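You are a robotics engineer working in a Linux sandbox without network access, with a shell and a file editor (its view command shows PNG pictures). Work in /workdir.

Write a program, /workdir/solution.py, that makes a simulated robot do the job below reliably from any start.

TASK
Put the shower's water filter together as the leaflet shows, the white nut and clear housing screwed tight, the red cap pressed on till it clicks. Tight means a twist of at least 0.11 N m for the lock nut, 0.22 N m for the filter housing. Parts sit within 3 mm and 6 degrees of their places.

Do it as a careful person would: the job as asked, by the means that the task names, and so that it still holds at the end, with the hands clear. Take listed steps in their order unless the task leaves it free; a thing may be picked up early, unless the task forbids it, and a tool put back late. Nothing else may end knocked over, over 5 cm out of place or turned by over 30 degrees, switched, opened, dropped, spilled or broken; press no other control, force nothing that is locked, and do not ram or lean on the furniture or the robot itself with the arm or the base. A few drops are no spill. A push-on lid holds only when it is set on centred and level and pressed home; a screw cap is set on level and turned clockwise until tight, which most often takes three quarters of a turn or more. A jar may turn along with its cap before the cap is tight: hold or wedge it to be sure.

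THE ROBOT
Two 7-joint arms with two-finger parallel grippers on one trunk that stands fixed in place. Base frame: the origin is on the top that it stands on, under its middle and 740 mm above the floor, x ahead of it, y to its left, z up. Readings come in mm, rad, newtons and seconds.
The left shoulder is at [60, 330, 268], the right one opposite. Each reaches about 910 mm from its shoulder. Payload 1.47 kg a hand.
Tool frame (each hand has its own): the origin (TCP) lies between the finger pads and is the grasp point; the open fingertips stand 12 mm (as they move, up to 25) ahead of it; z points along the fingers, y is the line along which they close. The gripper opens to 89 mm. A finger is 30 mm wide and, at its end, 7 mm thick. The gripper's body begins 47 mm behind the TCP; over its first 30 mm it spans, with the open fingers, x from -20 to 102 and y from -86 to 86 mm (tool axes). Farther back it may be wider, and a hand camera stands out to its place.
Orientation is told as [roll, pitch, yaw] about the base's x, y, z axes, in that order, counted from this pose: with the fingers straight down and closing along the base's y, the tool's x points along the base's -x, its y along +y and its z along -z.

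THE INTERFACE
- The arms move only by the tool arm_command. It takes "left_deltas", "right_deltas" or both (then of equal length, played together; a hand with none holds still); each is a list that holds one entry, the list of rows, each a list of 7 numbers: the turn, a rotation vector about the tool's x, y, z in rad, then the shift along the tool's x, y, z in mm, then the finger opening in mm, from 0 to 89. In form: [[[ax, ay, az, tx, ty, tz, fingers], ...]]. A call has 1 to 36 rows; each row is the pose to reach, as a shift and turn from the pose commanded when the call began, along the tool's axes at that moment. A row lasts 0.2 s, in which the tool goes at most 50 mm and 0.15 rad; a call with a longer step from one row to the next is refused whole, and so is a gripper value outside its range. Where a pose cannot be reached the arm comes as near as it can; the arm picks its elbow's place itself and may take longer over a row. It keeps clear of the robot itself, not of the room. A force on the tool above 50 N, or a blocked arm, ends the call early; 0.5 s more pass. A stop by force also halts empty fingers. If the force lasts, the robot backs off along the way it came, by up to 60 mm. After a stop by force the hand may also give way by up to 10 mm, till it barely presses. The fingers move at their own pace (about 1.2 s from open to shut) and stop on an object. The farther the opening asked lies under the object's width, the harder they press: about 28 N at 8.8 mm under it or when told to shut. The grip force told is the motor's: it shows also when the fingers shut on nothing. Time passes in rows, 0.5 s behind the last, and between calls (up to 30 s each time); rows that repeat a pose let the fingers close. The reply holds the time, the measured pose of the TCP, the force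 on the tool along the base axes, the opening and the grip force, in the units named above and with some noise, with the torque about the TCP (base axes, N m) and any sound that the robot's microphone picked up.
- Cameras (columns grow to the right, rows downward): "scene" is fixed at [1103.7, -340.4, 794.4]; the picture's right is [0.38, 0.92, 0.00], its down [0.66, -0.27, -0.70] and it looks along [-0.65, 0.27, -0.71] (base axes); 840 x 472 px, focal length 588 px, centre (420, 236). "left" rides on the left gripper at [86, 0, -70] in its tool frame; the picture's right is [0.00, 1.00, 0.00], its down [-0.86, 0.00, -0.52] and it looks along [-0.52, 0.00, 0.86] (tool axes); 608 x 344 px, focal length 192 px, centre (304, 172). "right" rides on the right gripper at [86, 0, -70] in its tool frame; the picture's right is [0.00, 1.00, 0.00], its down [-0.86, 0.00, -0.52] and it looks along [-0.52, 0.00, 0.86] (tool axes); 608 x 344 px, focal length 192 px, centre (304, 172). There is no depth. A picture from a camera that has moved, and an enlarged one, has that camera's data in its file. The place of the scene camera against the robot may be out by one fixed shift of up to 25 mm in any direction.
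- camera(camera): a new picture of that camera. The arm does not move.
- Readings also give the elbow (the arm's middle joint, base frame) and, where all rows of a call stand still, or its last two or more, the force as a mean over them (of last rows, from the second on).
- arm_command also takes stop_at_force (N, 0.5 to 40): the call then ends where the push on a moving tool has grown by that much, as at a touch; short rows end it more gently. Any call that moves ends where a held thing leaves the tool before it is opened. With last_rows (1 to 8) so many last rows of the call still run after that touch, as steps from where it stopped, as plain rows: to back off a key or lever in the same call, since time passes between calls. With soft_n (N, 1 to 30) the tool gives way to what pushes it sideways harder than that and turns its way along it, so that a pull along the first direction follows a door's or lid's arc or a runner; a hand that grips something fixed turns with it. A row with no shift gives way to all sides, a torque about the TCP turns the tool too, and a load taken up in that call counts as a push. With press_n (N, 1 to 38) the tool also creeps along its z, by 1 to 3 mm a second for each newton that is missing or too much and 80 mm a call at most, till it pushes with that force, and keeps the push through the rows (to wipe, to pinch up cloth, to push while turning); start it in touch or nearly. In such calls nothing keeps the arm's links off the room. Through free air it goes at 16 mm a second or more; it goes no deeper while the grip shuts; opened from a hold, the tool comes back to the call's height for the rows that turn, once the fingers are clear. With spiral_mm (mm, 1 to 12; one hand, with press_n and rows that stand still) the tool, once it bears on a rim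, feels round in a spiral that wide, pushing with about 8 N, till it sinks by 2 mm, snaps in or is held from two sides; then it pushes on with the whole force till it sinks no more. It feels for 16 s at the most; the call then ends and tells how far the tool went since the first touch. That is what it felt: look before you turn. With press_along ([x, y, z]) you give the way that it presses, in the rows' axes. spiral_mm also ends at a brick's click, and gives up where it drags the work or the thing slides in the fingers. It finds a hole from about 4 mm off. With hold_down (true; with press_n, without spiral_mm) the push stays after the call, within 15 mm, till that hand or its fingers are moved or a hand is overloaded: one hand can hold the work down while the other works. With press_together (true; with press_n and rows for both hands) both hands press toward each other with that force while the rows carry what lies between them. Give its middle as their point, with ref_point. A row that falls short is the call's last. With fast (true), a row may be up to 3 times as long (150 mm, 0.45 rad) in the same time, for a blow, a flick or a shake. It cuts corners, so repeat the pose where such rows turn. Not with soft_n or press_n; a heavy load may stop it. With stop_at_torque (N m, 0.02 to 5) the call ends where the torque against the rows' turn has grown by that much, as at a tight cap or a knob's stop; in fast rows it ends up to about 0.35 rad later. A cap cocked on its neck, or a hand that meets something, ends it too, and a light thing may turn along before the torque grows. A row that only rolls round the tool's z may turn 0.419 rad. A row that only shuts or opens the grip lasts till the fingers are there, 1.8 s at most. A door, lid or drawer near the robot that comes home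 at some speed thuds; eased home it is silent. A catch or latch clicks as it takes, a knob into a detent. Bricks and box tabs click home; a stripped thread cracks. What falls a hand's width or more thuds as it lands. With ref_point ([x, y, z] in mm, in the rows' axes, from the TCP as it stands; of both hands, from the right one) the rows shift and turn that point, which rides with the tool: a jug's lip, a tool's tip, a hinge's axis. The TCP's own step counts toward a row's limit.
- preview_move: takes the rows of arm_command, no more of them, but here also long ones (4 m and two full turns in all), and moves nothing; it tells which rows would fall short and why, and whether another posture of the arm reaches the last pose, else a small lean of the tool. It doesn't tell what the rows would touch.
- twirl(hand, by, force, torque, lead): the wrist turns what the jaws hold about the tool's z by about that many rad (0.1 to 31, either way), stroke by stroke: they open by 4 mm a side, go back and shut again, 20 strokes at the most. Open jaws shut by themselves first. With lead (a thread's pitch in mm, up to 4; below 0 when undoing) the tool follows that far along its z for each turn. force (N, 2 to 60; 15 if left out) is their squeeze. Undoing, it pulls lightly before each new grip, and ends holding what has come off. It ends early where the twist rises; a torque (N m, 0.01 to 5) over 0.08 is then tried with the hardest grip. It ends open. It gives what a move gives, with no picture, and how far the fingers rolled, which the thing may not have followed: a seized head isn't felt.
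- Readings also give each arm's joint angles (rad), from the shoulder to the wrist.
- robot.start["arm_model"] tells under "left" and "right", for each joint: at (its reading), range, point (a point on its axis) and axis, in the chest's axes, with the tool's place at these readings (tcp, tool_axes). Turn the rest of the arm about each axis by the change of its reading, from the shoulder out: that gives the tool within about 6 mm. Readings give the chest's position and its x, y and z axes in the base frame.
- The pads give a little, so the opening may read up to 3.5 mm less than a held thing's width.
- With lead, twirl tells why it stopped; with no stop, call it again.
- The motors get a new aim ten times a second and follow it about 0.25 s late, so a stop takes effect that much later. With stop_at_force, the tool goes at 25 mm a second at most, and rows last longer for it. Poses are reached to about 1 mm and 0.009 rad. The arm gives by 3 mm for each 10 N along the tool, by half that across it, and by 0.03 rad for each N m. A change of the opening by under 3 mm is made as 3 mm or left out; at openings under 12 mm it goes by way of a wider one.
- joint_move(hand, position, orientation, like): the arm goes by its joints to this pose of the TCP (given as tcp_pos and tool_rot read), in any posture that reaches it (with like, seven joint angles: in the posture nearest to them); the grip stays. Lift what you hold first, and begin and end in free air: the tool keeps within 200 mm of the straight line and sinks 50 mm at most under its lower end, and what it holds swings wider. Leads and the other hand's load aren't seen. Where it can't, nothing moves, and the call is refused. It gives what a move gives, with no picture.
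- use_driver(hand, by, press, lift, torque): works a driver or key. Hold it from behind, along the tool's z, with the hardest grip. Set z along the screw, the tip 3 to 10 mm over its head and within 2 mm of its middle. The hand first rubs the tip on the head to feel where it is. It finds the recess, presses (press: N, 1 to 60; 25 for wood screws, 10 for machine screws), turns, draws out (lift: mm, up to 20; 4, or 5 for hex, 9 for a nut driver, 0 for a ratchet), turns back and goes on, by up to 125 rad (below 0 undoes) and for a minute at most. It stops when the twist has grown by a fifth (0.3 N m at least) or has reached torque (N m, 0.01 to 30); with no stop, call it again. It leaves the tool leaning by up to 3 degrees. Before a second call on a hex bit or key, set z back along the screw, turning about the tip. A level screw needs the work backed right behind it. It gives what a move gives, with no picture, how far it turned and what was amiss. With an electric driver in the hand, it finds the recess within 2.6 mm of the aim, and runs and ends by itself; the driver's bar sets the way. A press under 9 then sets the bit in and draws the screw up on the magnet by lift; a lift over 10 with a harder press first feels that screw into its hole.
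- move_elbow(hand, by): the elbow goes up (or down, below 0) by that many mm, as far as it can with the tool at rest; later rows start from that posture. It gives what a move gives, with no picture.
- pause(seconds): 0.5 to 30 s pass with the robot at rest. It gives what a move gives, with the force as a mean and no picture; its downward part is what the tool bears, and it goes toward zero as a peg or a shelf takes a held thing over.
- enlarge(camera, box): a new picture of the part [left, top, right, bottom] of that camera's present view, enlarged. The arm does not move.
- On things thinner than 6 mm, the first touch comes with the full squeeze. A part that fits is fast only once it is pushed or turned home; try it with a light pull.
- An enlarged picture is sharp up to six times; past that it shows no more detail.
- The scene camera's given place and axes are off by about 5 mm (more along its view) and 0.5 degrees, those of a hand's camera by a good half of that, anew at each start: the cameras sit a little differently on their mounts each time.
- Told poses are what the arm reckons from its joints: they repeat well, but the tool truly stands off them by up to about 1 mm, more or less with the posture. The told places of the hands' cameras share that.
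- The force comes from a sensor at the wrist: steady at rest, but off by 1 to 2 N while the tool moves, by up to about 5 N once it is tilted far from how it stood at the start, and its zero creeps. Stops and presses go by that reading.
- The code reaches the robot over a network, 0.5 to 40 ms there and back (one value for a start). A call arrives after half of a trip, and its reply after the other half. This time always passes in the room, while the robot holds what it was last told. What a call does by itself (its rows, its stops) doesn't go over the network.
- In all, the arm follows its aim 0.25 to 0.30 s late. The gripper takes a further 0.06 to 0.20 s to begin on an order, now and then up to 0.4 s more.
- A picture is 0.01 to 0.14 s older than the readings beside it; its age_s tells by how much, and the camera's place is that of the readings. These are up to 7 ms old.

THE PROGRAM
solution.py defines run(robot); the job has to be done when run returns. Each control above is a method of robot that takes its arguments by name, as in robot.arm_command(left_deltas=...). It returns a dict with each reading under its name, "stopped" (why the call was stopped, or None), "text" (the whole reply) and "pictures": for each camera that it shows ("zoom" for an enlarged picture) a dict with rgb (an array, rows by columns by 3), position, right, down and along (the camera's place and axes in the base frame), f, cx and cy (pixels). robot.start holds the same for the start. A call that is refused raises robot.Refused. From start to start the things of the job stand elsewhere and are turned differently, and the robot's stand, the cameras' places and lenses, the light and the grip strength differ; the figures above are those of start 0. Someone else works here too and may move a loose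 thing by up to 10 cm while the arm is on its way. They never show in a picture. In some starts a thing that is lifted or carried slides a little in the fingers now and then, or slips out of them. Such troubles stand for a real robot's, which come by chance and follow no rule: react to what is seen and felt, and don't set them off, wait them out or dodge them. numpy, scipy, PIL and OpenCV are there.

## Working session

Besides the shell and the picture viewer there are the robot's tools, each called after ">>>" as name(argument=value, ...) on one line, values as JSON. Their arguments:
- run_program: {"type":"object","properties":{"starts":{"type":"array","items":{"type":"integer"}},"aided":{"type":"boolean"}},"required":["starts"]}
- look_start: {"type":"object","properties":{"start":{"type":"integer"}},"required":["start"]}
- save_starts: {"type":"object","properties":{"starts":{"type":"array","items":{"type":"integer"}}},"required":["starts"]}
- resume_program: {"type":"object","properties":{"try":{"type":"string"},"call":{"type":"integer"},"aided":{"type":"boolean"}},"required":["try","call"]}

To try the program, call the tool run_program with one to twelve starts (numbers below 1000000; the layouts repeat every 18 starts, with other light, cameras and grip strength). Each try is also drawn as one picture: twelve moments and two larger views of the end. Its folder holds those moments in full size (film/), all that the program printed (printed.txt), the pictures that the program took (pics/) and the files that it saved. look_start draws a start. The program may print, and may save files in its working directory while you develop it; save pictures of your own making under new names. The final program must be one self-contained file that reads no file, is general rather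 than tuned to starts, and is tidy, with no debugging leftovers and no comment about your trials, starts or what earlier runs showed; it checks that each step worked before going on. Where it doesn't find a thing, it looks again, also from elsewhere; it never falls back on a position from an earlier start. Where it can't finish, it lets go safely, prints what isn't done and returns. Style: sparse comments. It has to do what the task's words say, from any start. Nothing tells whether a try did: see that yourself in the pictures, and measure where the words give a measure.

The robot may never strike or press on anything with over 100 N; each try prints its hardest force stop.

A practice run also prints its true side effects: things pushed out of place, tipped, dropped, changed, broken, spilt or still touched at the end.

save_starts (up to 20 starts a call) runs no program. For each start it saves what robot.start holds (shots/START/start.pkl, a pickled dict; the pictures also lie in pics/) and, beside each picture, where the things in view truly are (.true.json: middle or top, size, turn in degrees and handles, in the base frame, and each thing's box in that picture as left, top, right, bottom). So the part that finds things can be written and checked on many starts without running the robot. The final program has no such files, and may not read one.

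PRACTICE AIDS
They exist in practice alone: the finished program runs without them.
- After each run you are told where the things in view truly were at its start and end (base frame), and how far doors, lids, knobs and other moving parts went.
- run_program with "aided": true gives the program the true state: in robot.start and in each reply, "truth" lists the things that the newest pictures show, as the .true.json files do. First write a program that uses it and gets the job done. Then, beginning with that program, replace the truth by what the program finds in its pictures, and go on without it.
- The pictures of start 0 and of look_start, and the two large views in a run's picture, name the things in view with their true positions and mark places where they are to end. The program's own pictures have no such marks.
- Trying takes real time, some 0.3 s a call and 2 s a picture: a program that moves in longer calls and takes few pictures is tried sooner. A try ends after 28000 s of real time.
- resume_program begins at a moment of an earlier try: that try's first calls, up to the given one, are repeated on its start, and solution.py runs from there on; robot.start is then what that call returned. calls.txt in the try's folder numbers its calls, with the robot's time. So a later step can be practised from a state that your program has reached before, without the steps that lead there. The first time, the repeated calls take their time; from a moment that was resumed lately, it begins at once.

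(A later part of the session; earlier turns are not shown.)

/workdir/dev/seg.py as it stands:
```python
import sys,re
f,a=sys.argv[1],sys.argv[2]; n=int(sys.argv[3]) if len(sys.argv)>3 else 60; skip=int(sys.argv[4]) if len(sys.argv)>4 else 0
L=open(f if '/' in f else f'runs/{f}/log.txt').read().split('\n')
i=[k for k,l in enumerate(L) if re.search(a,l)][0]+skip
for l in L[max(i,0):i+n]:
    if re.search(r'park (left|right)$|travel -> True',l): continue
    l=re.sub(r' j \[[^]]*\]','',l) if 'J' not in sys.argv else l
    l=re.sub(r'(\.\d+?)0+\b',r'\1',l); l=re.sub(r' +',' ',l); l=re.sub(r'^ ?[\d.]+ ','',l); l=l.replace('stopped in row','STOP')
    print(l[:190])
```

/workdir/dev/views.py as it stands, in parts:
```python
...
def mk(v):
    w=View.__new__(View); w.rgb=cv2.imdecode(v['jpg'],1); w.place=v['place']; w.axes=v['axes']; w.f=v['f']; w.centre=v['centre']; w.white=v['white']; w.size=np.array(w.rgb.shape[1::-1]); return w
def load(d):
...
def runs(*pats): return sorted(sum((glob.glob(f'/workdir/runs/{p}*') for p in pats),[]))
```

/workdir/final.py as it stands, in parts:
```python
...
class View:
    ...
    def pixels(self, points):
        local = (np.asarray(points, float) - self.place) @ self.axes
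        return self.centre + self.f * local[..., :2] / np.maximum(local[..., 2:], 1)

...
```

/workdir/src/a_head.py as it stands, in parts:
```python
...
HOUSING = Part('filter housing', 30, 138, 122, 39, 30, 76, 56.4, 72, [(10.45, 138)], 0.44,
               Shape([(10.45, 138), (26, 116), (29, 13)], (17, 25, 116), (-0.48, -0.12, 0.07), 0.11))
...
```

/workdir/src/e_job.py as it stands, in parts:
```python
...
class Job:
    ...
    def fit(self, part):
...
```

```bash
cd /workdir && python3 dev/seg.py 030_start45 "fit filter housing" 120 18 | grep -v preview | cut -c1-150
```

```text
#263 <- approach St(2.7,r,1.58,0)
#264 . arm r 1 {stop_at_f:5} [766.4,-154.1,191.8] F [0.4,0.7,-0.1] M 0.03 w 76.0 
#265 . pic 53 {camera:right, box:[210,174,395,279]} 
#265 truth filter housing [765.0,-152.0,73.0] [4.0,142.0] tilt 0
#265 fit [766.0, -152.0] [[10.45,142]] 8 -> [[765.2, -151.1],0.684]
#266 . arm r 1 [765.6,-154.2,174.3] F [0.1,0.5,0.7] M -0.02 w 76.0 
#267 . arm r 19 {stop_at_f:3} [765.1,-154.1,101.5] F [0.1,0.3,1.0] M -0.01 w 76.0 
#268 . arm r 1 [765.0,-153.8,101.1] F [-0.1,0.5,0.3] M -0.03 w 56.0 
#268 place filter housing
#268 carry filter housing
#270 swing right [477.27, -248.62, 243.08, 1.28, 0.7]
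#271 . arm r 13 [763.5,-155.0,242.3] F [0.2,0.6,-0.3] M -0.01 w 55.5 
#272 . joi r 0 {like:[0.353,-0.349,-0.407,1.881..7]} [476.8,-248.9,462.1] F [0.4,0.4,-0.6] M 0.0 w 55.5 
#272 <- swing True
#274 . arm r 7 [477.9,-248.6,242.8] F [0.4,0.3,-0.7] M 0.0 w 55.5 
#274 first_reached -> St(1.4,r,1.28,0)
#274 measure_axis
#275 . pic 54 {camera:right, box:[240,116,367,188]} 
#275 truth water filter base [501.0,-159.0,69.0] [0.0,137.0] tilt 0
#275 truth gold cartridge [501.0,-160.0,62.0] [52.0,72.0] tilt 0
#275 truth orange cartridge [501.0,-160.0,82.0] [72.0,92.0] tilt 0
#275 truth black cartridge [501.0,-160.0,102.0] [92.0,112.0] tilt 0
#275 truth sediment pad [501.0,-160.0,117.0] [112.0,122.0] tilt 0
#275 truth lock nut [501.0,-159.0,130.0] [122.0,138.0] tilt 0
#275 fit [504.5, -159.5] [[6.1,138],[14,138],[33.7,5]] 10 -> [[500.6, -159.0],0.619]
#275 fit [500.6, -159.0] [[6.1,138],[14,138]] 1.6 -> [[500.6, -159.0],0.744]
#275 <- measure_axis [500.6, -159.0]
#275 <- carry [[500.6, -159.0],1.278]
#275 measure_hold filter housing
#276 . pic 55 {camera:right, box:[189,193,416,321]} 
#276 truth filter housing [479.0,-246.0,206.0] [136.0,277.0] tilt 3
#276 fit [478.98, -245.6, 145.71] [[10.45,283.715]] 9 -> [[477.58, -246.2],0.437]
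#276 lower filter housing [500.6, -159.0] 1.278
#277 . arm r 4 [500.7,-160.9,240.0] F [0.1,0.5,-0.5] M -0.03 w 55.5 
#278 . arm r 4 {stop_at_f:3} [500.9,-161.1,228.6] F [0.2,-0.3,0.4] M 0.0 w 55.5 STOP 4 (right hand): the force on the tool changed by as much as was a
#279 . arm r 1 [500.7,-161.3,232.7] F [0.9,0.4,-0.3] M 0.03 w 55.5 
#280 . arm r 1 [500.5,-159.5,232.1] F [0.1,0.4,-1.0] M -0.04 w 55.5 
#281 . arm r 1 [501.6,-159.0,233.4] F [0.3,0.1,-0.8] M 0.0 w 55.5 
#282 . arm r 3 {stop_at_f:3} [502.4,-158.8,227.9] F [0.4,-0.1,-0.7] M 0.0 w 55.5 STOP 3 (right hand): the force on the tool changed by as much as was 
#283 . arm r 1 [502.0,-159.8,232.3] F [0.0,-0.1,-0.3] M -0.02 w 55.5 
#284 . arm r 1 [500.6,-163.1,233.0] F [0.6,0.4,-0.5] M 0.01 w 55.5 
#285 . arm r 1 [499.8,-163.7,231.4] F [0.0,0.2,-0.8] M -0.03 w 55.5 
#286 . arm r 2 {stop_at_f:3} [499.8,-163.6,221.8] F [0.3,0.3,-0.7] M -0.01 w 55.5 
#287 . arm r 4 {stop_at_f:3} [500.5,-163.0,217.2] F [0.2,0.3,-0.6] M -0.02 w 55.5 
#288 . arm r 16 {stop_at_f:3} [499.2,-163.1,144.8] F [0.3,0.1,-3.6] M 0.0 w 55.5 STOP 16 (right hand): the force on the tool changed by as much as was
#289 . arm r 1 [501.3,-164.0,150.1] F [0.2,0.2,-0.6] M -0.02 w 55.5 
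#290 . arm r 1 [498.6,-161.1,150.0] F [0.7,-0.9,-0.9] M -0.02 w 55.5 
#291 . arm r 3 {stop_at_f:3} [498.1,-159.6,144.8] F [0.2,0.4,0.2] M -0.06 w 55.5 STOP 3 (right hand): the force on the tool changed by as much as was 
#292 . arm r 1 [498.2,-159.6,149.1] F [0.4,0.4,-0.1] M 0.0 w 55.5 
#293 . arm r 1 [503.0,-162.5,148.8] F [-0.2,0.4,-0.4] M -0.02 w 55.5 
#294 . arm r 1 [502.8,-162.4,148.7] F [0.2,0.1,-0.5] M -0.02 w 55.5 
#295 . arm r 2 {stop_at_f:3} [503.6,-161.5,145.4] F [0.2,-0.3,0.7] M 0.0 w 55.5 STOP 2 (right hand): the force on the tool changed by as much as was a
#296 . arm r 1 [502.2,-162.1,149.0] F [0.1,0.0,-0.4] M -0.01 w 55.5 
#297 . arm r 4 [503.3,-161.7,243.8] F [0.1,0.0,-0.5] M -0.02 w 55.5 
#297 <- lower False
#297 carry filter housing
#299 . arm r 8 [473.8,-247.4,242.2] F [0.0,0.1,-0.3] M -0.03 w 55.5 
#299 first_reached -> St(1.3,r,1.28,0)
#299 measure_axis
#300 . pic 56 {camera:right, box:[239,117,367,189]} 
#300 truth water filter base [503.0,-161.0,69.0] [0.0,137.0] tilt 0
#300 truth gold cartridge [502.0,-161.0,62.0] [52.0,72.0] tilt 0
#300 truth orange cartridge [502.0,-161.0,82.0] [72.0,92.0] tilt 0
#300 truth black cartridge [502.0,-161.0,102.0] [92.0,112.0] tilt 0
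#300 truth sediment pad [502.0,-161.0,117.0] [112.0,122.0] tilt 0
#300 truth lock nut [503.0,-161.0,130.0] [122.0,138.0] tilt 0
#300 fit [500.6, -159.0] [[6.1,138],[14,138],[33.7,5]] 10 -> [[502.9, -160.1],0.612]
#300 fit [502.9, -160.1] [[6.1,138],[14,138]] 1.6 -> [[503.0, -160.2],0.739]
#300 <- measure_axis [503.0, -160.2]
#300 <- carry [[503.0, -160.2],1.278]
#300 measure_hold filter housing
#301 . pic 57 {camera:right, box:[188,195,416,323]} 
#301 truth filter housing [475.0,-246.0,205.0] [136.0,274.0] tilt 1
#301 fit [474.14, -244.9, 145.12] [[10.45,283.118]] 9 -> [[477.14, -240.8],0.413]
#301 lower filter housing [503.0, -160.2] 1.278
#302 . arm r 3 [500.5,-166.2,239.7] F [-0.2,-0.1,-0.5] M -0.02 w 55.5 
#303 . arm r 1 [500.5,-166.6,239.9] F [-0.3,-0.1,-0.6] M -0.03 w 55.5 
#304 . arm r 4 {stop_at_f:3} [500.3,-167.5,238.1] F [-0.3,-0.4,0.6] M -0.03 w 55.5 STOP 3 (right hand): the force on the tool changed by as much as wa
#305 . arm r 1 [500.4,-166.8,241.8] F [0.1,-0.1,-0.5] M -0.02 w 55.5 
#306 . arm r 1 [500.7,-164.2,241.6] F [0.3,-0.3,-0.4] M 0.01 w 55.5 
#307 . arm r 4 {stop_at_f:3} [500.5,-164.6,238.5] F [0.4,-0.5,0.9] M 0.02 w 55.5 STOP 3 (right hand): the force on the tool changed by as much as was 
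#308 . arm r 1 [500.2,-164.8,242.1] F [0.3,-0.4,-0.7] M 0.02 w 55.5 
#309 . arm r 1 [500.2,-168.7,243.1] F [-0.3,-0.4,-0.5] M -0.02 w 55.5 
#310 . arm r 1 [499.5,-168.1,241.5] F [0.4,-0.3,-0.5] M 0.0 w 55.5 
#311 . arm r 1 [499.7,-169.7,242.5] F [0.2,-0.4,-0.9] M 0.01 w 55.5 
#312 . arm r 5 {stop_at_f:3} [499.6,-169.2,237.6] F [-0.1,-0.6,0.6] M -0.03 w 55.5 STOP 3 (right hand): the force on the tool changed by as much as wa
#313 . arm r 1 [499.6,-168.3,241.5] F [0.3,-0.6,-0.6] M 0.02 w 55.5 
#314 . arm r 1 [498.1,-165.9,241.7] F [-0.1,-0.6,-0.8] M -0.02 w 55.5 
#315 . arm r 4 {stop_at_f:3} [499.0,-166.0,238.2] F [-0.1,-0.2,0.5] M 0.0 w 55.5 STOP 3 (right hand): the force on the tool changed by as much as was 
#316 . arm r 1 [497.7,-165.7,242.2] F [0.0,-0.4,-0.5] M 0.01 w 55.5 
#317 . arm r 1 [502.6,-167.2,243.1] F [-0.1,-0.3,-0.6] M -0.02 w 55.5 
#318 . arm r 5 {stop_at_f:3} [502.5,-167.0,238.2] F [-0.4,-0.6,0.5] M -0.03 w 55.5 STOP 3 (right hand): the force on the tool changed by as much as wa
#319 . arm r 1 [502.6,-166.4,242.0] F [0.3,-0.2,-0.7] M 0.0 w 55.5 
#320 . arm r 1 [502.5,-168.2,242.9] F [-0.3,-0.2,-0.7] M -0.02 w 55.5 
#320 <- lower False
#320 !! place Retry('the filter housing would not go on')
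#320 put_back
#322 swing right [764.41, -158.11, 116.11, 1.58, 0.7]
#323 . arm r 7 [502.4,-167.7,462.4] F [-0.1,0.0,-0.5] M -0.05 w 55.5 
#324 . joi r 0 {like:[-0.043,0.171,-0.041,1.322..7]} [570.1,-206.0,462.0] F [0.1,0.2,-0.4] M -0.02 w 55.5 
#324 <- swing True
#326 . arm r 11 [764.9,-157.5,116.6] F [0.1,0.5,-0.3] M 0.0 w 55.5 
#327 . arm r 10 {stop_at_f:3} [765.3,-158.0,110.7] F [-0.1,0.4,0.6] M -0.03 w 55.5 STOP 6 (right hand): the force on the tool changed by as much as wa
#328 . arm r 1 [765.3,-158.0,110.6] F [0.0,0.6,0.4] M -0.02 w 67.2 
#329 . arm r 4 [765.0,-157.6,231.9] F [0.1,0.6,0.7] M -0.02 w 67.2 
#329 pick filter housing
#329 approach filter housing
#329 pickings -> [St(2.6,r,1.58,0),St(2.8,r,1.41,0),St(3.2,r,1.23,0),St(3.6,r,1.06,0)..22]
```

```bash
cd /workdir && cat > dev/t16.py <<'E'
from views import *
tiles=[]
for d in runs('02[5-7]','030'):
    for v in load(d):
        if v['ctx']=='measure_hold' and v['part'] is HOUSING and HOUSING.name in v['truth']:
            w=mk(v); t=v['truth'][HOUSING.name]; p=v['point']
            res=[(w.fit(p,[(10.45,p[2]+dz)],9),dz) for dz in np.arange(-16,7,1.5)]
            (xy,sc),dz=max(res,key=lambda r:r[0][1])
            print(d[-11:],'dz fit',dz,'true',round(t[2]+69-p[2],1),'sc',round(sc,2),'top-mid',np.round(xy-t[:2],1),'belief-mid',np.round(p[:2]-t[:2],1),'tilt',t[5])
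            if d[-11:] in('030_start45','030_start44','030_start54') and len(tiles)<6: tiles.append(cv2.resize(w.rgb,(608,344)))
from PIL import Image
Image.fromarray(np.vstack([np.hstack(tiles[i:i+2]) for i in (0,2,4)])).save('/tmp/m.png')
E
cd dev && python3 t16.py
```

```text
/025_start0 dz fit -2.5 true 0.4 sc 0.68 top-mid [ 0.3 -0. ] belief-mid [ 0.8 -0.1] tilt 0.0
025_start17 dz fit 0.5 true 0.1 sc 0.71 top-mid [ 1.7 -0.2] belief-mid [-0.4 -0.3] tilt 1.0
/025_start4 dz fit 0.5 true 0.1 sc 0.71 top-mid [-4.4  0.1] belief-mid [-3.6 -0.5] tilt 0.0
/025_start5 dz fit -1.0 true 0.0 sc 0.71 top-mid [2.9 0.3] belief-mid [1.8 0.4] tilt 1.0
/025_start6 dz fit -1.0 true 0.2 sc 0.63 top-mid [ 0.2 -0.1] belief-mid [-0.5 -0.3] tilt 0.0
/025_start8 dz fit -2.5 true -1.3 sc 0.77 top-mid [1.3 0.7] belief-mid [1.9 0.1] tilt 0.0
/025_start9 dz fit -1.0 true -0.3 sc 0.7 top-mid [ 2.3 -0.1] belief-mid [2.2 0.4] tilt 0.0
026_start11 dz fit 0.5 true 0.3 sc 0.7 top-mid [-0.8  0.7] belief-mid [ 0.  -0.5] tilt 1.0
026_start14 dz fit 0.5 true 0.2 sc 0.71 top-mid [ 0.1 -0.2] belief-mid [-0.9 -1.1] tilt 1.0
026_start15 dz fit -1.0 true 0.9 sc 0.69 top-mid [1.5 1.5] belief-mid [1.5 1.1] tilt 0.0
026_start16 dz fit -5.5 true -1.0 sc 0.64 top-mid [-0.7  1.1] belief-mid [-0.   0.5] tilt 0.0
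026_start37 dz fit 0.5 true -0.5 sc 0.65 top-mid [ 1.2 -0.6] belief-mid [-0.1  0.3] tilt 0.0
/026_start6 dz fit -2.5 true 0.4 sc 0.66 top-mid [-1.6  2.2] belief-mid [-2.1 -0.9] tilt 1.0
/026_start6 dz fit -2.5 true 0.4 sc 0.61 top-mid [-1.3  1.4] belief-mid [-0.9  3.3] tilt 1.0
/026_start7 dz fit -1.0 true -0.1 sc 0.7 top-mid [-0.7  1. ] belief-mid [-0.3  0.6] tilt 0.0
027_start10 dz fit -4.0 true -1.0 sc 0.68 top-mid [1.6 0.5] belief-mid [1.2 0.2] tilt 0.0
027_start10 dz fit -2.5 true 0.0 sc 0.69 top-mid [1.  2.1] belief-mid [2.3 1.4] tilt 1.0
027_start10 dz fit -4.0 true -0.1 sc 0.71 top-mid [1.1 1.2] belief-mid [2.  1.1] tilt 0.0
027_start13 dz fit 2.0 true 1.2 sc 0.72 top-mid [-0.9 -2. ] belief-mid [-0.8 -0.1] tilt 1.0
027_start40 dz fit -2.5 true 0.2 sc 0.68 top-mid [0.9 0.8] belief-mid [ 0.4 -0.3] tilt 0.0
027_start41 dz fit 0.5 true 1.0 sc 0.66 top-mid [-0.5 -2.2] belief-mid [-1.5  0.3] tilt 1.0
027_start42 dz fit 0.5 true 0.1 sc 0.69 top-mid [ 1.5 -0.9] belief-mid [-1.3  0.6] tilt 1.0
027_start56 dz fit 0.5 true 0.7 sc 0.69 top-mid [-0.9 -1.3] belief-mid [ 0.2 -1. ] tilt 0.0
027_start71 dz fit -1.0 true 0.4 sc 0.64 top-mid [0.2 0.5] belief-mid [-0.5  1.6] tilt 0.0
030_start38 dz fit -1.0 true -1.2 sc 0.74 top-mid [-1.9 -1. ] belief-mid [ 0.7 -1. ] tilt 1.0
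030_start39 dz fit -1.0 true 0.7 sc 0.51 top-mid [-1.  -0.1] belief-mid [0.2 0.4] tilt 0.0
030_start44 dz fit -5.5 true -5.4 sc 0.72 top-mid [-0.8 -1.6] belief-mid [-0.9  0.3] tilt 1.0
030_start44 dz fit -5.5 true -6.4 sc 0.68 top-mid [ 0.6 -1.3] belief-mid [ 0.1 -0.5] tilt 1.0
030_start44 dz fit -1.0 true -0.0 sc 0.63 top-mid [ 0.4 -1.2] belief-mid [ 0.2 -0.1] tilt 1.0
030_start45 dz fit -10.0 true -8.7 sc 0.75 top-mid [-1.3 -4.2] belief-mid [-0.   0.4] tilt 3.0
030_start45 dz fit -10.0 true -9.1 sc 0.63 top-mid [0.6 0.5] belief-mid [-0.9  1.1] tilt 1.0
030_start45 dz fit -2.5 true -2.0 sc 0.64 top-mid [ 0.3 -0.9] belief-mid [0.  0.8] tilt 1.0
030_start45 dz fit -5.5 true -4.5 sc 0.61 top-mid [0.3 0.5] belief-mid [2.  0.8] tilt 0.0
030_start45 dz fit -1.0 true 0.1 sc 0.67 top-mid [ 0.9 -0.3] belief-mid [ 0.7 -0.2] tilt 0.0
030_start48 dz fit -1.0 true 0.4 sc 0.84 top-mid [0.4 1.2] belief-mid [0.9 1.8] tilt 0.0
030_start49 dz fit -2.5 true -0.2 sc 0.54 top-mid [ 0.1 -0.1] belief-mid [-0.  -0.4] tilt 0.0
030_start50 dz fit 0.5 true 0.4 sc 0.72 top-mid [-0.3 -0.3] belief-mid [-0.1 -0.7] tilt 0.0
030_start52 dz fit -2.5 true -0.6 sc 0.75 top-mid [ 0.3 -0.4] belief-mid [1.2 0.7] tilt 0.0
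030_start54 dz fit -1.0 true -0.5 sc 0.58 top-mid [-0.5 -0.3] belief-mid [-0.1 -0.6] tilt 0.0
030_start66 dz fit 0.5 true 0.6 sc 0.84 top-mid [ 1.8 -0.1] belief-mid [0.6 0.4] tilt 1.0
```

View /tmp/m.png

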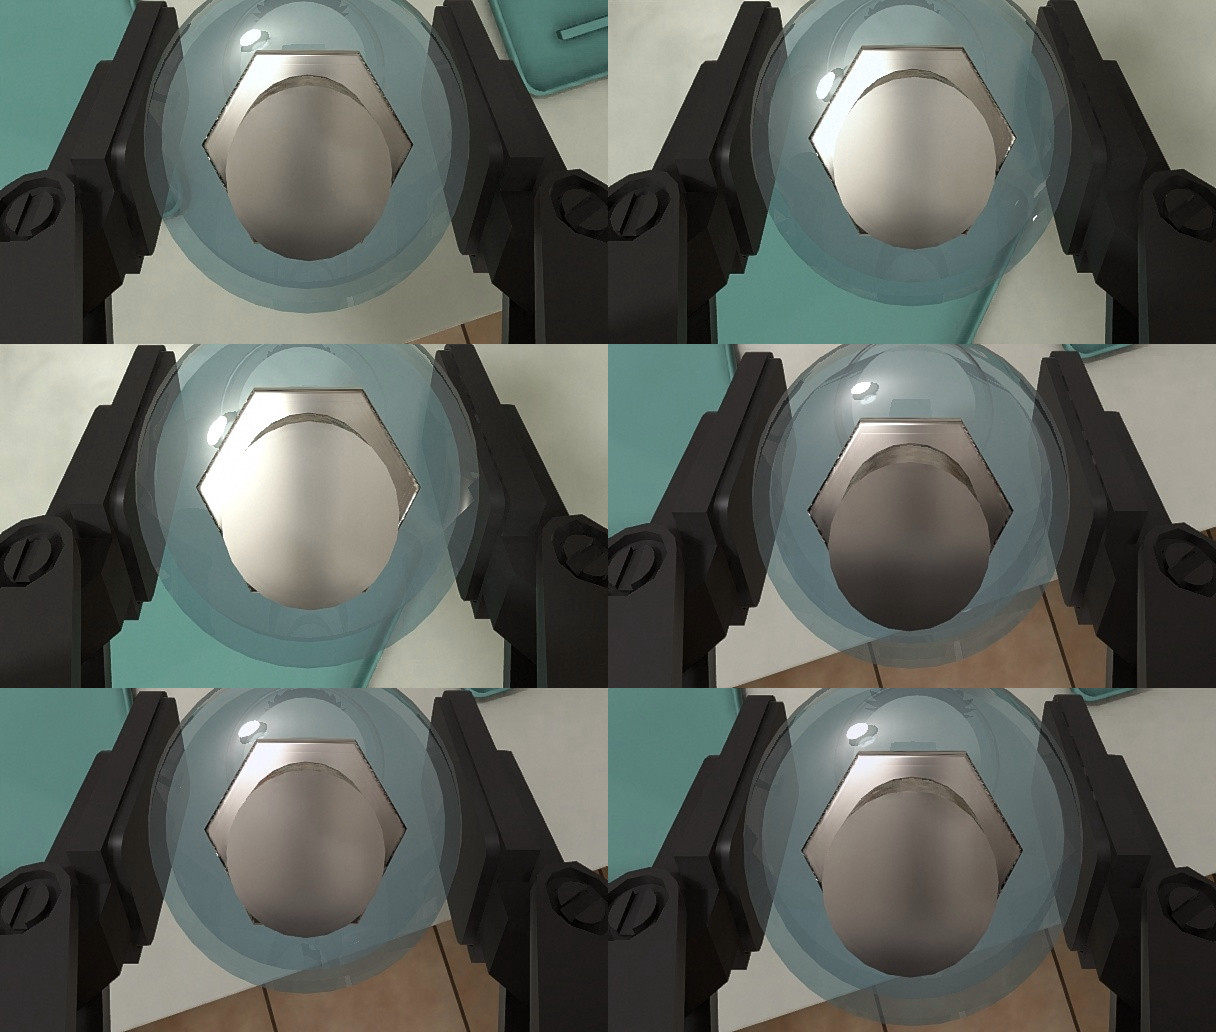

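```bash
cd /workdir && python3 dev/seg.py 030_start55 "fit sediment" 125 0 | grep -v preview | cut -c1-170
```

```text
#209 fit sediment pad
#209 pick sediment pad
#209 approach sediment pad
#209 pickings -> [St(5.1,r,-2.97,0),St(5.1,r,-2.79,0),St(5.5,r,-2.62,0),St(6.2,r,-3.14,0)..23]
#211 . arm r 23 [158.4,-208.1,206.1] F [-0.6,1.9,-1.2] M 0.2 w 88.8 
#211 first_reached -> St(5.1,r,-2.97,0)
#211 glance right [110.0, -217.0] sediment pad
#212 . pic 47 {camera:right, box:[132,85,476,280]} 
#212 find -> {sediment :[[107.0, -216.0],0.405]}
#212 <- glance True
#212 pickings -> [St(4.7,r,-2.97,0),St(4.9,r,-2.79,0),St(6.1,r,-3.14,0),St(9.0,r,-2.62,0)..7]
#214 swing right [111.18, -215.26, 205.0, -2.97, 0.7]
#215 . arm r 6 [159.7,-207.4,389.9] F [-0.8,1.9,-1.3] M 0.2 w 88.8 
#216 . joi r 0 {like:[1.827,-1.106,-0.655,2.268..7]} [110.8,-215.0,389.8] F [-0.9,1.9,-1.4] M 0.2 w 88.8 
#216 <- swing True
#217 travel -> False
#219 . arm r 6 [110.8,-214.0,204.9] F [-0.7,1.2,-0.6] M 0.13 w 54.1 
#219 first_reached -> St(9.0,r,-2.62,0)
#219 <- approach St(9.0,r,-2.62,0)
#220 . arm r 9 {stop_at_f:5} [111.0,-213.9,61.6] F [-0.8,1.2,-0.4] M 0.13 w 54.1 
#221 . pic 48 {camera:right, box:[233,183,377,264]} 
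#221 truth sediment pad [108.0,-216.0,5.0] [0.0,10.0] tilt 0
#221 fit [107.0, -216.0] [[6.4,10],[19.45,10],[21.05,10]] 8 -> [[107.9, -216.2],0.698]
#221 drag sediment pad [107.9, -216.2, 0.0]
#222 . arm r 1 [112.4,-214.3,54.2] F [-0.6,1.2,-0.5] M 0.13 w 54.1 
#223 . arm r 1 [112.5,-214.4,54.1] F [-0.8,1.1,-0.7] M 0.12 w 0.0 
#224 . arm r 15 {stop_at_f:2} [112.8,-212.9,34.7] F [-0.9,1.2,-0.3] M 0.12 w 0.0 STOP 15 (right hand): the force on the tool changed by as much as was asked; the 
#225 . arm r 11 [92.6,-193.2,34.6] F [0.4,0.3,3.8] M 0.14 w 0.0 
#226 . arm r 1 [92.5,-193.9,53.4] F [-0.4,1.1,-0.7] M 0.11 w 0.0 
#226 !! pick Retry('the sediment pad lay too near the rim of a tray and was slid clear')
#226 put_back
#227 . arm r 1 [92.3,-193.8,53.3] F [-0.5,1.1,-0.9] M 0.11 w 12.4 
#228 . arm r 5 [91.9,-193.4,205.3] F [-0.9,1.2,-0.8] M 0.13 w 12.4 
#228 pick sediment pad
#228 approach sediment pad
#228 pickings -> [St(4.1,r,-2.79,0),St(4.4,r,-2.62,0),St(4.6,r,-2.97,0),St(7.6,l,2.98,0)..24]
#230 . arm r 3 [134.6,-179.6,204.3] F [-0.5,1.3,-1.0] M 0.14 w 82.3 thud
#230 first_reached -> St(4.1,r,-2.79,0)
#230 glance right [88.1, -196.4] sediment pad
#231 . pic 49 {camera:right, box:[131,85,477,281]} 
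#231 find -> {}
#231 <- glance False
#231 glance right [78.17, -200.0] sediment pad 220
#232 . pic 50 {camera:right, box:[34,23,575,329]} 
#232 find -> {}
#232 <- glance False
#235 . arm r 34 [281.7,-529.3,390.0] F [-0.5,0.4,-0.4] M -0.01 w 88.8 
#235 survey
#236 . pic 51 {camera:scene} 
#236 leaflet -> [[734.0, 174.0],6.12,1.333]
#236 find -> {lock nut:[[610.0, -91.0],0.499], sediment :[[233.4, -184.8],0.47], filter ho:[[744.4, -131.6],0.278], water fil:[[467.2, -74.2],0.166]}
#237 . pic 52 {camera:scene, box:[240,114,501,261]} 
#237 find -> {sediment :[[234.0, -186.0],0.579]}
#238 . pic 53 {camera:scene, box:[292,262,642,459]} 
#238 find -> {lock nut:[[609.0, -90.0],0.654], filter ho:[[744.0, -133.0],0.406], sediment :[[680.0, -82.0],0.188]}
#239 . pic 54 {camera:scene, box:[262,177,561,345]} 
#239 find -> {lock nut:[[609.0, -90.5],0.667], water fil:[[467.0, -73.5],0.287]}
#239 pickings -> [St(3.7,r,2.11,0),St(3.7,r,2.28,0),St(3.9,r,2.46,0),St(4.0,r,2.63,0)..34]
#241 . arm r 24 [258.3,-228.0,205.3] F [-0.7,2.1,-2.6] M 0.09 w 88.8 
#241 first_reached -> St(3.7,r,2.11,0)
#241 glance right [234.0, -186.0] sediment pad
#242 . pic 55 {camera:right, box:[131,85,477,280]} 
#242 find -> {sediment :[[255.0, -218.0],0.547]}
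#242 <- glance True
#242 pickings -> [St(3.1,r,2.11,0),St(3.1,r,1.93,0),St(3.2,r,2.28,0),St(3.4,r,2.46,0)..2]
#244 . arm r 1 [257.3,-222.0,204.2] F [-0.7,2.0,-2.5] M 0.09 w 54.1 
#244 first_reached -> St(3.1,r,2.11,0)
#244 <- approach St(3.1,r,2.11,0)
#245 . arm r 8 {stop_at_f:5} [256.7,-221.3,66.7] F [-0.6,2.3,-2.5] M 0.11 w 54.1 
#246 . pic 56 {camera:right, box:[233,184,376,265]} 
#246 truth sediment pad [255.0,-217.0,9.0] [4.0,14.0] tilt 180
#246 fit [255.0, -218.0] [[6.4,14],[19.45,14],[21.05,14]] 8 -> [[254.7, -217.7],0.714]
#247 . arm r 1 [257.0,-221.0,47.3] F [-0.7,2.2,-2.6] M 0.1 w 54.1 
#248 . arm r 4 {stop_at_f:3} [257.0,-221.1,34.1] F [-0.8,2.3,-2.6] M 0.09 w 54.1 
#249 . arm r 1 [257.0,-221.0,34.1] F [-0.7,2.3,-2.3] M 0.11 w 41.6 
#249 place sediment pad
#249 carry sediment pad
#251 . arm r 20 [415.9,-144.1,176.1] F [-0.1,-1.1,-0.9] M 0.13 w 41.6 
#251 first_reached -> St(0.8,r,0.5,0)
#251 measure_axis
#252 . pic 57 {camera:right, box:[219,104,388,200]} 
#252 truth water filter base [483.0,-106.0,69.0] [0.0,137.0] tilt 0
#252 truth gold cartridge [483.0,-106.0,62.0] [52.0,72.0] tilt 0
#252 truth orange cartridge [483.0,-106.0,82.0] [72.0,92.0] tilt 0
#252 truth black cartridge [482.0,-106.0,102.0] [92.0,112.0] tilt 0
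#252 fit [482.19, -106.48] [[6.4,112],[21.05,112],[33.7,5]] 10 -> [[482.09, -106.18],0.397]
#252 fit [482.09, -106.18] [[5.3,137]] 1.6 -> [[482.09, -106.38],0.756]
#252 <- measure_axis [482.09, -106.38]
#252 <- carry [[482.09, -106.38],0.498]
#252 measure_hold sediment pad
#253 . pic 58 {camera:right, box:[217,180,391,279]} 
#253 truth sediment pad [419.0,-142.0,151.0] [145.0,156.0] tilt 179
#253 fit [419.48, -141.85, 146.03] [[6.4,156.03],[19.45,156.03],[21.05,156.03]] 9 -> [[418.78, -142.35],0.683]
#253 lower sediment pad [482.09, -106.38] 0.498
#254 . arm r 3 [479.1,-107.8,173.4] F [-0.2,-1.7,-0.5] M 0.18 w 41.6 
#255 . arm r 1 {stop_at_f:3} [479.3,-107.3,170.4] F [-0.6,-1.6,-0.3] M 0.14 w 41.6 
#256 . arm r 5 {stop_at_f:3} [478.0,-109.9,161.3] F [-2.3,-2.2,-4.3] M 0.13 w 41.6 
#257 . arm r 4 {stop_at_f:8} [479.3,-110.9,155.9] F [0.3,-2.4,-0.9] M 0.21 w 40.7 STOP 4 (right hand): the force on the tool changed by as much as was asked; the 
#258 . arm r 1 [479.9,-107.5,159.8] F [-0.8,-1.6,-0.4] M 0.11 w 40.7 
#259 . arm r 1 [479.8,-107.9,160.1] F [-0.8,-1.8,-0.3] M 0.12 w 40.7 
#260 . arm r 1 [480.8,-107.4,159.6] F [-1.4,-1.8,-0.1] M 0.1 w 40.7 
#261 . arm r 1 [480.2,-107.1,160.0] F [-1.0,-1.6,-0.9] M 0.1 w 40.7 
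#262 . arm r 3 {stop_at_f:8} [482.1,-109.1,154.6] F [-0.3,-2.4,-0.5] M 0.18 w 40.7 STOP 3 (right hand): the force on the tool changed by as much as was asked; the 
#263 . arm r 1 [481.3,-107.7,157.5] F [-0.3,-1.6,0.2] M 0.12 w 40.7 
#264 . arm r 1 [477.0,-108.4,158.3] F [-0.8,-1.7,-0.7] M 0.12 w 40.7 
```

```bash
cd /workdir && cat > dev/lying.py <<'E'
from views import *
def data():
    out=[]
    for d in runs('029'):
        V={v['pic']:v for v in pickle.load(open(d+'/V.pkl','rb'))}; n=None
        for l in open(d+'/log.txt'):
            m=re.search(r'\. pic (\d+)',l)
            if m: n=int(m.group(1))
            if 'TRUTH' in l: out.append(dict(V[n],t=eval(l.split('TRUTH')[1]),run=d))
    return out
if __name__=='__main__':
    from PIL import Image
    tiles=[]
    for v in data():
        w=mk(v); t=v['t']; print(v['run'][-7:],t['name'],t['centre'],t['yaw'],t['tilt'],w.rgb.shape,round(w.f))
        c=w.pixels(np.array(t['centre'])).astype(int); r=int(w.f*(90 if 'hous' in t['name'] else 38)/np.linalg.norm(w.place-t['centre']))
        im=cv2.copyMakeBorder(w.rgb,400,400,400,400,0)[c[1]+400-r:c[1]+400+r,c[0]+400-r:c[0]+400+r]
        if im.size: tiles.append(cv2.resize(im,(160,160)))
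    tiles+=[tiles[0]*0]*(-len(tiles)%8)
    Image.fromarray(np.vstack([np.hstack(tiles[i:i+8]) for i in range(0,len(tiles),8)])).save('/tmp/m.png')
E
cd dev && python3 lying.py
```

```text
start14 orange cartridge [276.0, -197.0, 14.0] -67.0 180 (344, 608, 3) 335
start14 orange cartridge [276.0, -197.0, 14.0] -67.0 180 (344, 608, 3) 223
start14 black cartridge [326.0, -255.0, 24.0] -20.0 90 (344, 608, 3) 335
start14 black cartridge [326.0, -255.0, 24.0] -20.0 90 (344, 608, 3) 223
start14 lock nut [636.0, -130.0, 18.0] 167.0 90 (344, 608, 3) 335
start14 lock nut [636.0, -130.0, 18.0] 167.0 90 (344, 608, 3) 223
start14 dust cap [662.0, -158.0, 12.0] -65.0 180 (344, 608, 3) 335
start14 dust cap [662.0, -158.0, 12.0] -65.0 180 (344, 608, 3) 222
_start4 gold cartridge [135.0, -66.0, 20.0] -74.0 90 (344, 608, 3) 335
_start4 gold cartridge [135.0, -66.0, 20.0] -74.0 90 (344, 608, 3) 222
_start4 orange cartridge [272.0, -176.0, 24.0] 4.0 90 (344, 608, 3) 335
_start4 orange cartridge [272.0, -176.0, 24.0] 4.0 90 (344, 608, 3) 223
_start4 black cartridge [303.0, -234.0, 24.0] -13.0 90 (344, 608, 3) 336
_start4 black cartridge [303.0, -234.0, 24.0] -13.0 90 (344, 608, 3) 222
_start4 lock nut [638.0, -133.0, 18.0] -13.0 90 (344, 608, 3) 335
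_start4 lock nut [638.0, -133.0, 18.0] -13.0 90 (344, 608, 3) 223
_start4 dust cap [673.0, -125.0, 12.0] -34.0 0 (344, 608, 3) 335
_start4 dust cap [673.0, -125.0, 12.0] -34.0 0 (344, 608, 3) 223
start45 black cartridge [317.0, -240.0, 24.0] -14.0 90 (344, 608, 3) 222
start45 lock nut [629.0, -121.0, 18.0] -14.0 90 (344, 608, 3) 336
start45 lock nut [629.0, -121.0, 18.0] -14.0 90 (344, 608, 3) 222
start45 dust cap [652.0, -162.0, 17.0] 84.0 89 (344, 608, 3) 335
start45 dust cap [652.0, -162.0, 17.0] 84.0 89 (344, 608, 3) 223
start48 gold cartridge [563.0, -134.0, 24.0] 138.0 90 (344, 608, 3) 336
start48 gold cartridge [563.0, -134.0, 24.0] 138.0 90 (344, 608, 3) 222
start48 orange cartridge [531.0, -103.0, 24.0] -74.0 90 (344, 608, 3) 336
start48 orange cartridge [531.0, -103.0, 24.0] -74.0 90 (344, 608, 3) 222
start48 black cartridge [576.0, -33.0, 24.0] -60.0 90 (344, 608, 3) 334
start48 black cartridge [576.0, -33.0, 24.0] -60.0 90 (344, 608, 3) 222
start48 lock nut [499.0, 280.0, 18.0] -99.0 90 (344, 608, 3) 335
start48 lock nut [499.0, 280.0, 18.0] -99.0 90 (344, 608, 3) 223
start48 filter housing [571.0, 436.0, 36.0] -22.0 95 (344, 608, 3) 336
start48 filter housing [571.0, 436.0, 36.0] -22.0 95 (344, 608, 3) 223
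```

View /tmp/m.png

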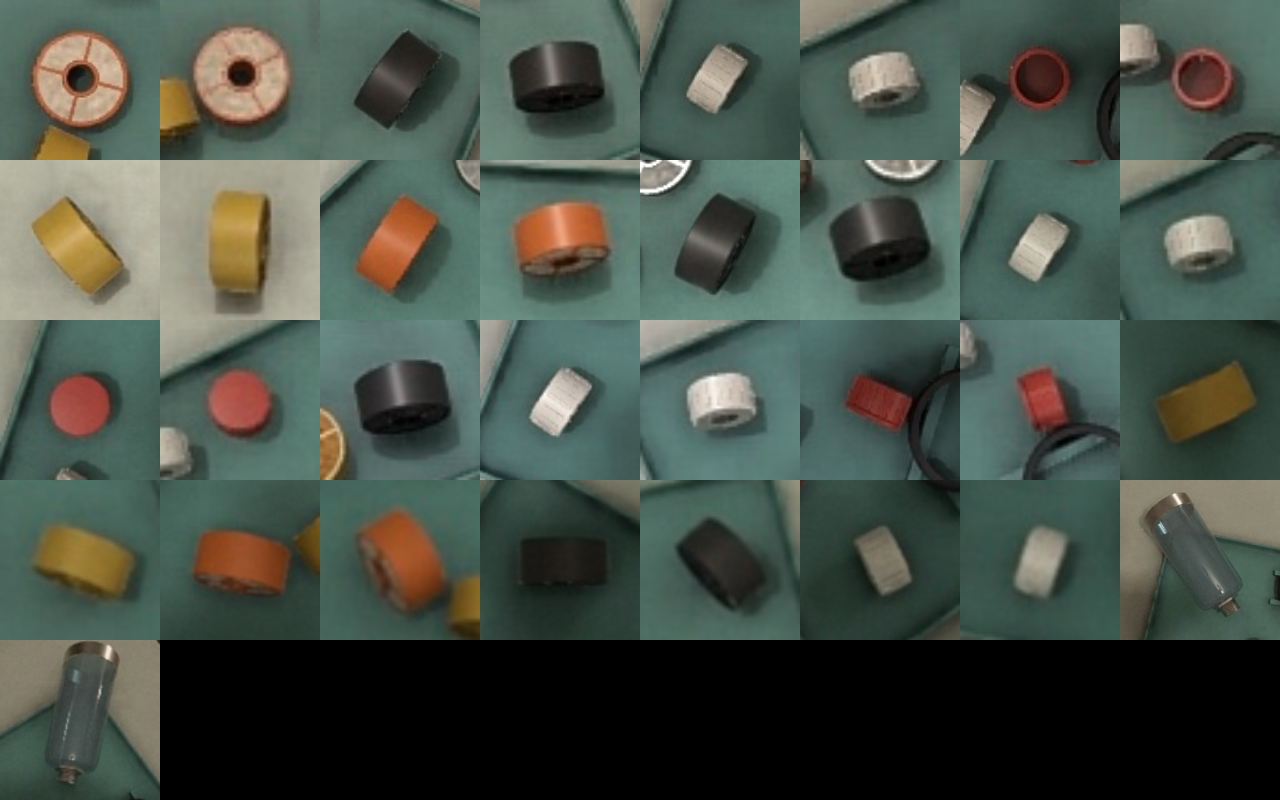

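View /workdir/runs/030_start55/film.png

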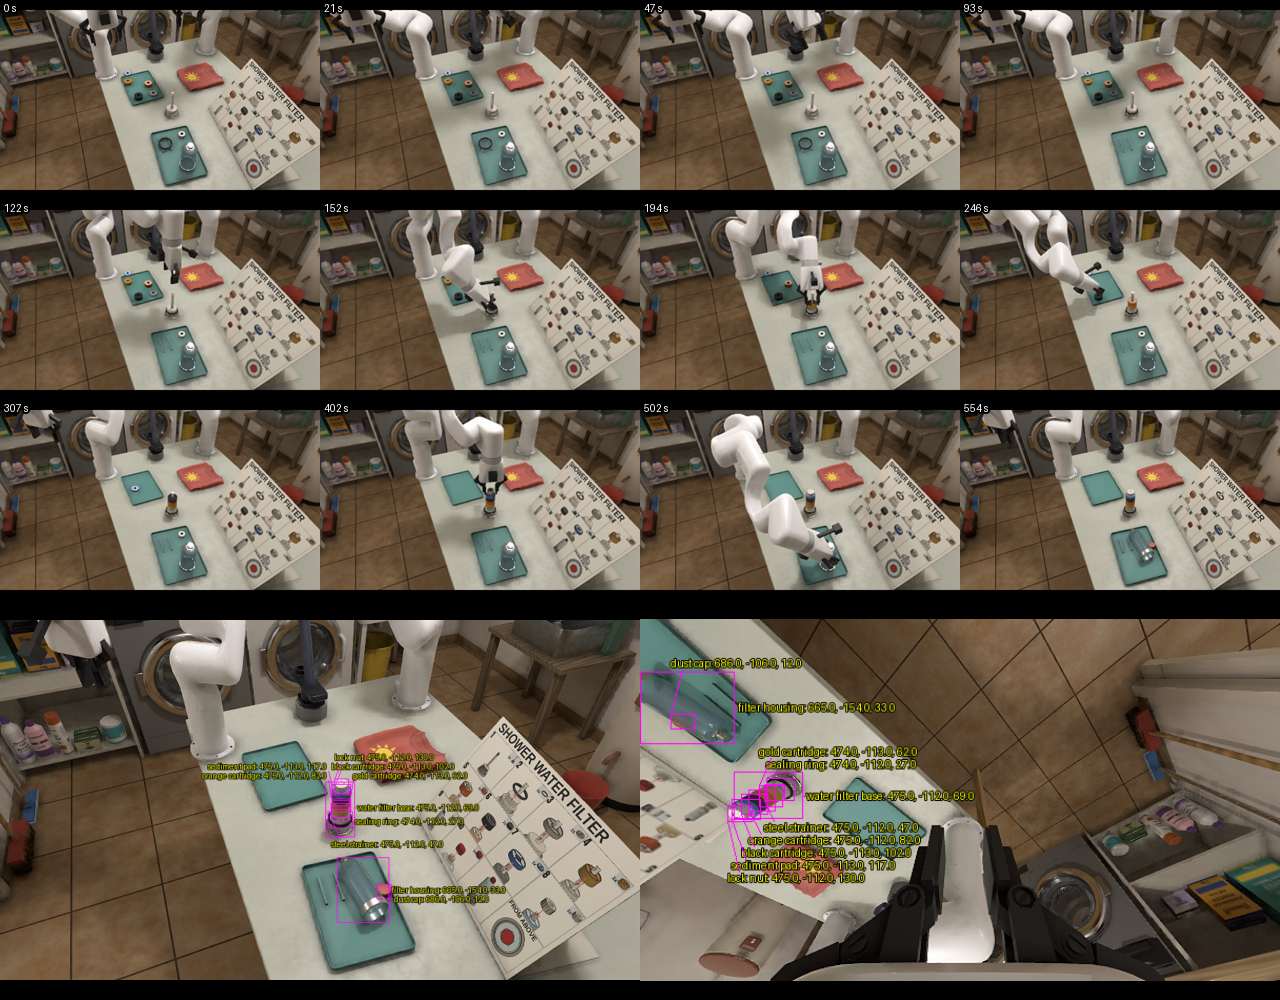

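```bash
cd /workdir && for r in 027_start56 030_start38 027_start48 030_start48 030_start66 027_start71 030_start53 027_start45 030_start45 030_start50 026_start14 030_start44 025_start8; do echo $r $(grep -c " swing right\| swing left" runs/$r/log.txt); done; python3 dev/seg.py 030_start38 "fit gold" 75 0 J | cut -c1-210 | grep -v "pic\|truth\|find\|glance"
```

```text
027_start56 2
030_start38 22
027_start48 0
030_start48 8
030_start66 15
027_start71 3
030_start53 24
027_start45 0
030_start45 7
030_start50 9
026_start14 1
030_start44 13
025_start8 1
#107 fit gold cartridge
#107 approach gold cartridge
#108 . preview right hand would fall short: row 2, 3 (row 2: the arm is stretched; short by 79.0 mm and 0.244 rad; another posture of the arm reaches the last pose)
#109 . preview right hand would fall short: row 1, 2, 3, 4, 5 (row 1: the arm is stretched; short by 74.0 mm and 0.0 rad; another posture of the arm reaches the last pose)
#109 swing right [607.67, -182.27, 205.0, -2.44, 0.7]
#110 . arm r 7 [360.9,-48.3,390.8] F [1.6,-0.4,-0.4] M -0.14 w 60.0 j [1.33, 0.29, -0.42, 1.3, -0.34, 2.13, 2.37] 
#111 . joi r 0 {like:[0.482,0.215,-0.079,1.346..7]} [414.6,-234.4,390.2] F [0.7,-0.3,-0.5] M -0.05 w 60.0 j [0.48, 0.22, -0.07, 1.34, -0.23, 2.24, 2.76] 
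#111 <- swing True
#112 . preview right hand would fall short: row 1, 2 (row 1: the arm is stretched; short by 52.0 mm and 0.0 rad; another posture of the arm reaches the last pose)
#112 travel -> False
#114 . arm r 8 [593.6,-171.1,203.7] F [1.3,-0.2,-0.5] M -0.1 w 88.8 j [0.49, 0.95, -0.06, 0.75, -0.36, 2.02, 2.47] 
#114 first_reached -> St(3.9,r,-2.09,0)
#117 . arm r 4 [572.0,-212.0,205.2] F [0.7,-0.4,-0.3] M -0.07 w 54.1 j [0.39, 0.88, -0.09, 0.85, -0.2, 2.06, 2.72] 
#117 first_reached -> St(3.7,r,-2.44,0)
#117 <- approach St(3.7,r,-2.44,0)
#118 . arm r 8 {stop_at_f:5} [572.3,-212.0,76.0] F [0.8,-0.1,-0.4] M -0.04 w 54.1 j [0.39, 0.95, -0.09, 1.08, -0.17, 1.76, 2.78] 
#119 fit [569.0, -215.0] [[6.4,24],[19.45,24],[21.05,24]] 8 -> [[569.9, -215.1],0.767]
#120 . arm r 1 [573.1,-212.0,57.5] F [0.6,0.2,-0.1] M -0.01 w 54.1 j [0.39, 1.0, -0.1, 1.07, -0.17, 1.74, 2.78] 
#121 . arm r 5 {stop_at_f:3} [573.3,-212.9,38.5] F [0.9,-0.1,-0.6] M -0.05 w 54.1 j [0.37, 1.02, -0.06, 1.07, -0.19, 1.71, 2.8] 
#122 . arm r 1 [572.9,-213.1,38.1] F [0.7,0.1,-0.6] M -0.03 w 42.9 j [0.37, 1.01, -0.06, 1.09, -0.19, 1.7, 2.81] 
#122 place gold cartridge
#122 carry gold cartridge
#123 . preview right hand would fall short: row 2, 3, 4 (row 2: the arm is stretched; short by 186.0 mm and 0.349 rad; another posture of the arm reaches the last pose)
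#124 . preview right hand would fall short: row 1, 2, 3, 4 (row 1: the arm is stretched; short by 98.0 mm and 0.0 rad; another posture of the arm reaches the last pose)
#124 swing right [535.13, 16.58, 180.1, -2.88, 0.7]
#125 . arm r 12 [437.1,-245.7,396.0] F [0.6,-0.1,-1.1] M -0.04 w 42.9 j [0.47, 0.29, -0.12, 1.23, -0.25, 2.27, 2.69] 
#126 . joi r 0 {like:[0.279,0.336,0.304,1.177..7]} [373.7,-101.2,395.9] F [0.1,-0.4,-1.1] M -0.03 w 42.4 j [0.22, 0.35, 0.38, 1.18, 0.15, 2.3, -2.71] 
#126 <- swing True
#127 . preview right hand would fall short: row 1, 2 (row 1: the arm is stretched; short by 98.0 mm and 0.0 rad; another posture of the arm reaches the last pose)
#127 travel -> False
#127 swing right [500.36, 62.4, 180.1, -2.1, 0.7]
#128 . joi r 0 {like:[1.075,0.359,-0.333,1.145..7]} [350.8,-71.0,395.8] F [1.1,-0.3,-1.2] M -0.09 w 42.4 j [1.09, 0.36, -0.35, 1.14, -0.12, 2.32, 2.77] 
#128 <- swing True
#129 . preview right hand would fall short: row 1, 2 (row 1: the arm is stretched; short by 111.0 mm and 0.0 rad; another posture of the arm reaches the last pose)
#129 travel -> False
#130 . preview right hand would fall short: row 2, 3, 4, 5 (row 2: joint 7 at its end (1 is at the shoulder); short by 120.0 mm and 0.471 rad; another posture of the arm reaches the las
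#131 . preview right hand would fall short: row 9, 10, 11 (row 9: joint 1 at its end (1 is at the shoulder); short by 15.0 mm and 0.279 rad; another posture of the arm reaches the last 
#132 . preview right hand would fall short: row 1, 2, 3, 4, 5 (row 1: the arm is stretched; short by 42.0 mm and 0.227 rad; another posture of the arm reaches the last pose)
#133 . preview right hand would fall short: row 9, 10, 11 (row 9: joint 1 at its end (1 is at the shoulder); short by 20.0 mm and 0.524 rad; another posture of the arm reaches the last 
#133 swing right [537.58, -6.14, 180.1, 3.1, 0.7]
#134 . joi r 0 {like:[0.349,0.2,0.038,1.357..7]} [371.8,-118.7,395.8] F [-0.4,0.4,-1.0] M 0.04 w 42.4 j [0.39, 0.2, -0.01, 1.36, 0.34, 2.21, -2.61] 
#134 <- swing True
#135 . preview right hand would fall short: row 1 (row 1: the arm is stretched; short by 26.0 mm and 0.0 rad; another posture of the arm reaches the last pose)
#135 travel -> False
#136 . preview right hand would fall short: row 2, 3, 4, 5, 6 (row 2: joint 7 at its end (1 is at the shoulder); short by 7.0 mm and 0.035 rad; another posture of the arm reaches the la
#137 . preview right hand would fall short: row 2, 3, 4, 5, 6 (row 2: the arm is stretched; short by 64.0 mm and 0.471 rad; another posture of the arm reaches the last pose)
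#137 swing right [462.89, 72.84, 180.1, -1.58, 0.7]
#138 . joi r 0 {like:[1.226,0.374,-0.29,1.15..7]} [364.6,-26.3,395.9] F [2.1,0.0,-0.6] M -0.19 w 42.4 j [1.17, 0.37, -0.21, 1.14, -0.38, 2.19, 2.4] 
#138 <- swing True
#140 . arm r 8 [462.3,73.1,180.2] F [1.3,-0.3,-0.9] M -0.11 w 42.4 j [1.05, 1.04, -0.25, 0.66, -0.22, 2.0, 2.41] 
#140 first_reached -> St(3.3,r,-1.58,0)
#140 measure_axis
#141 fit [462.0, -2.8] [[6.4,52],[21.05,52],[33.7,5]] 10 -> [[461.0, -2.7],0.544]
```

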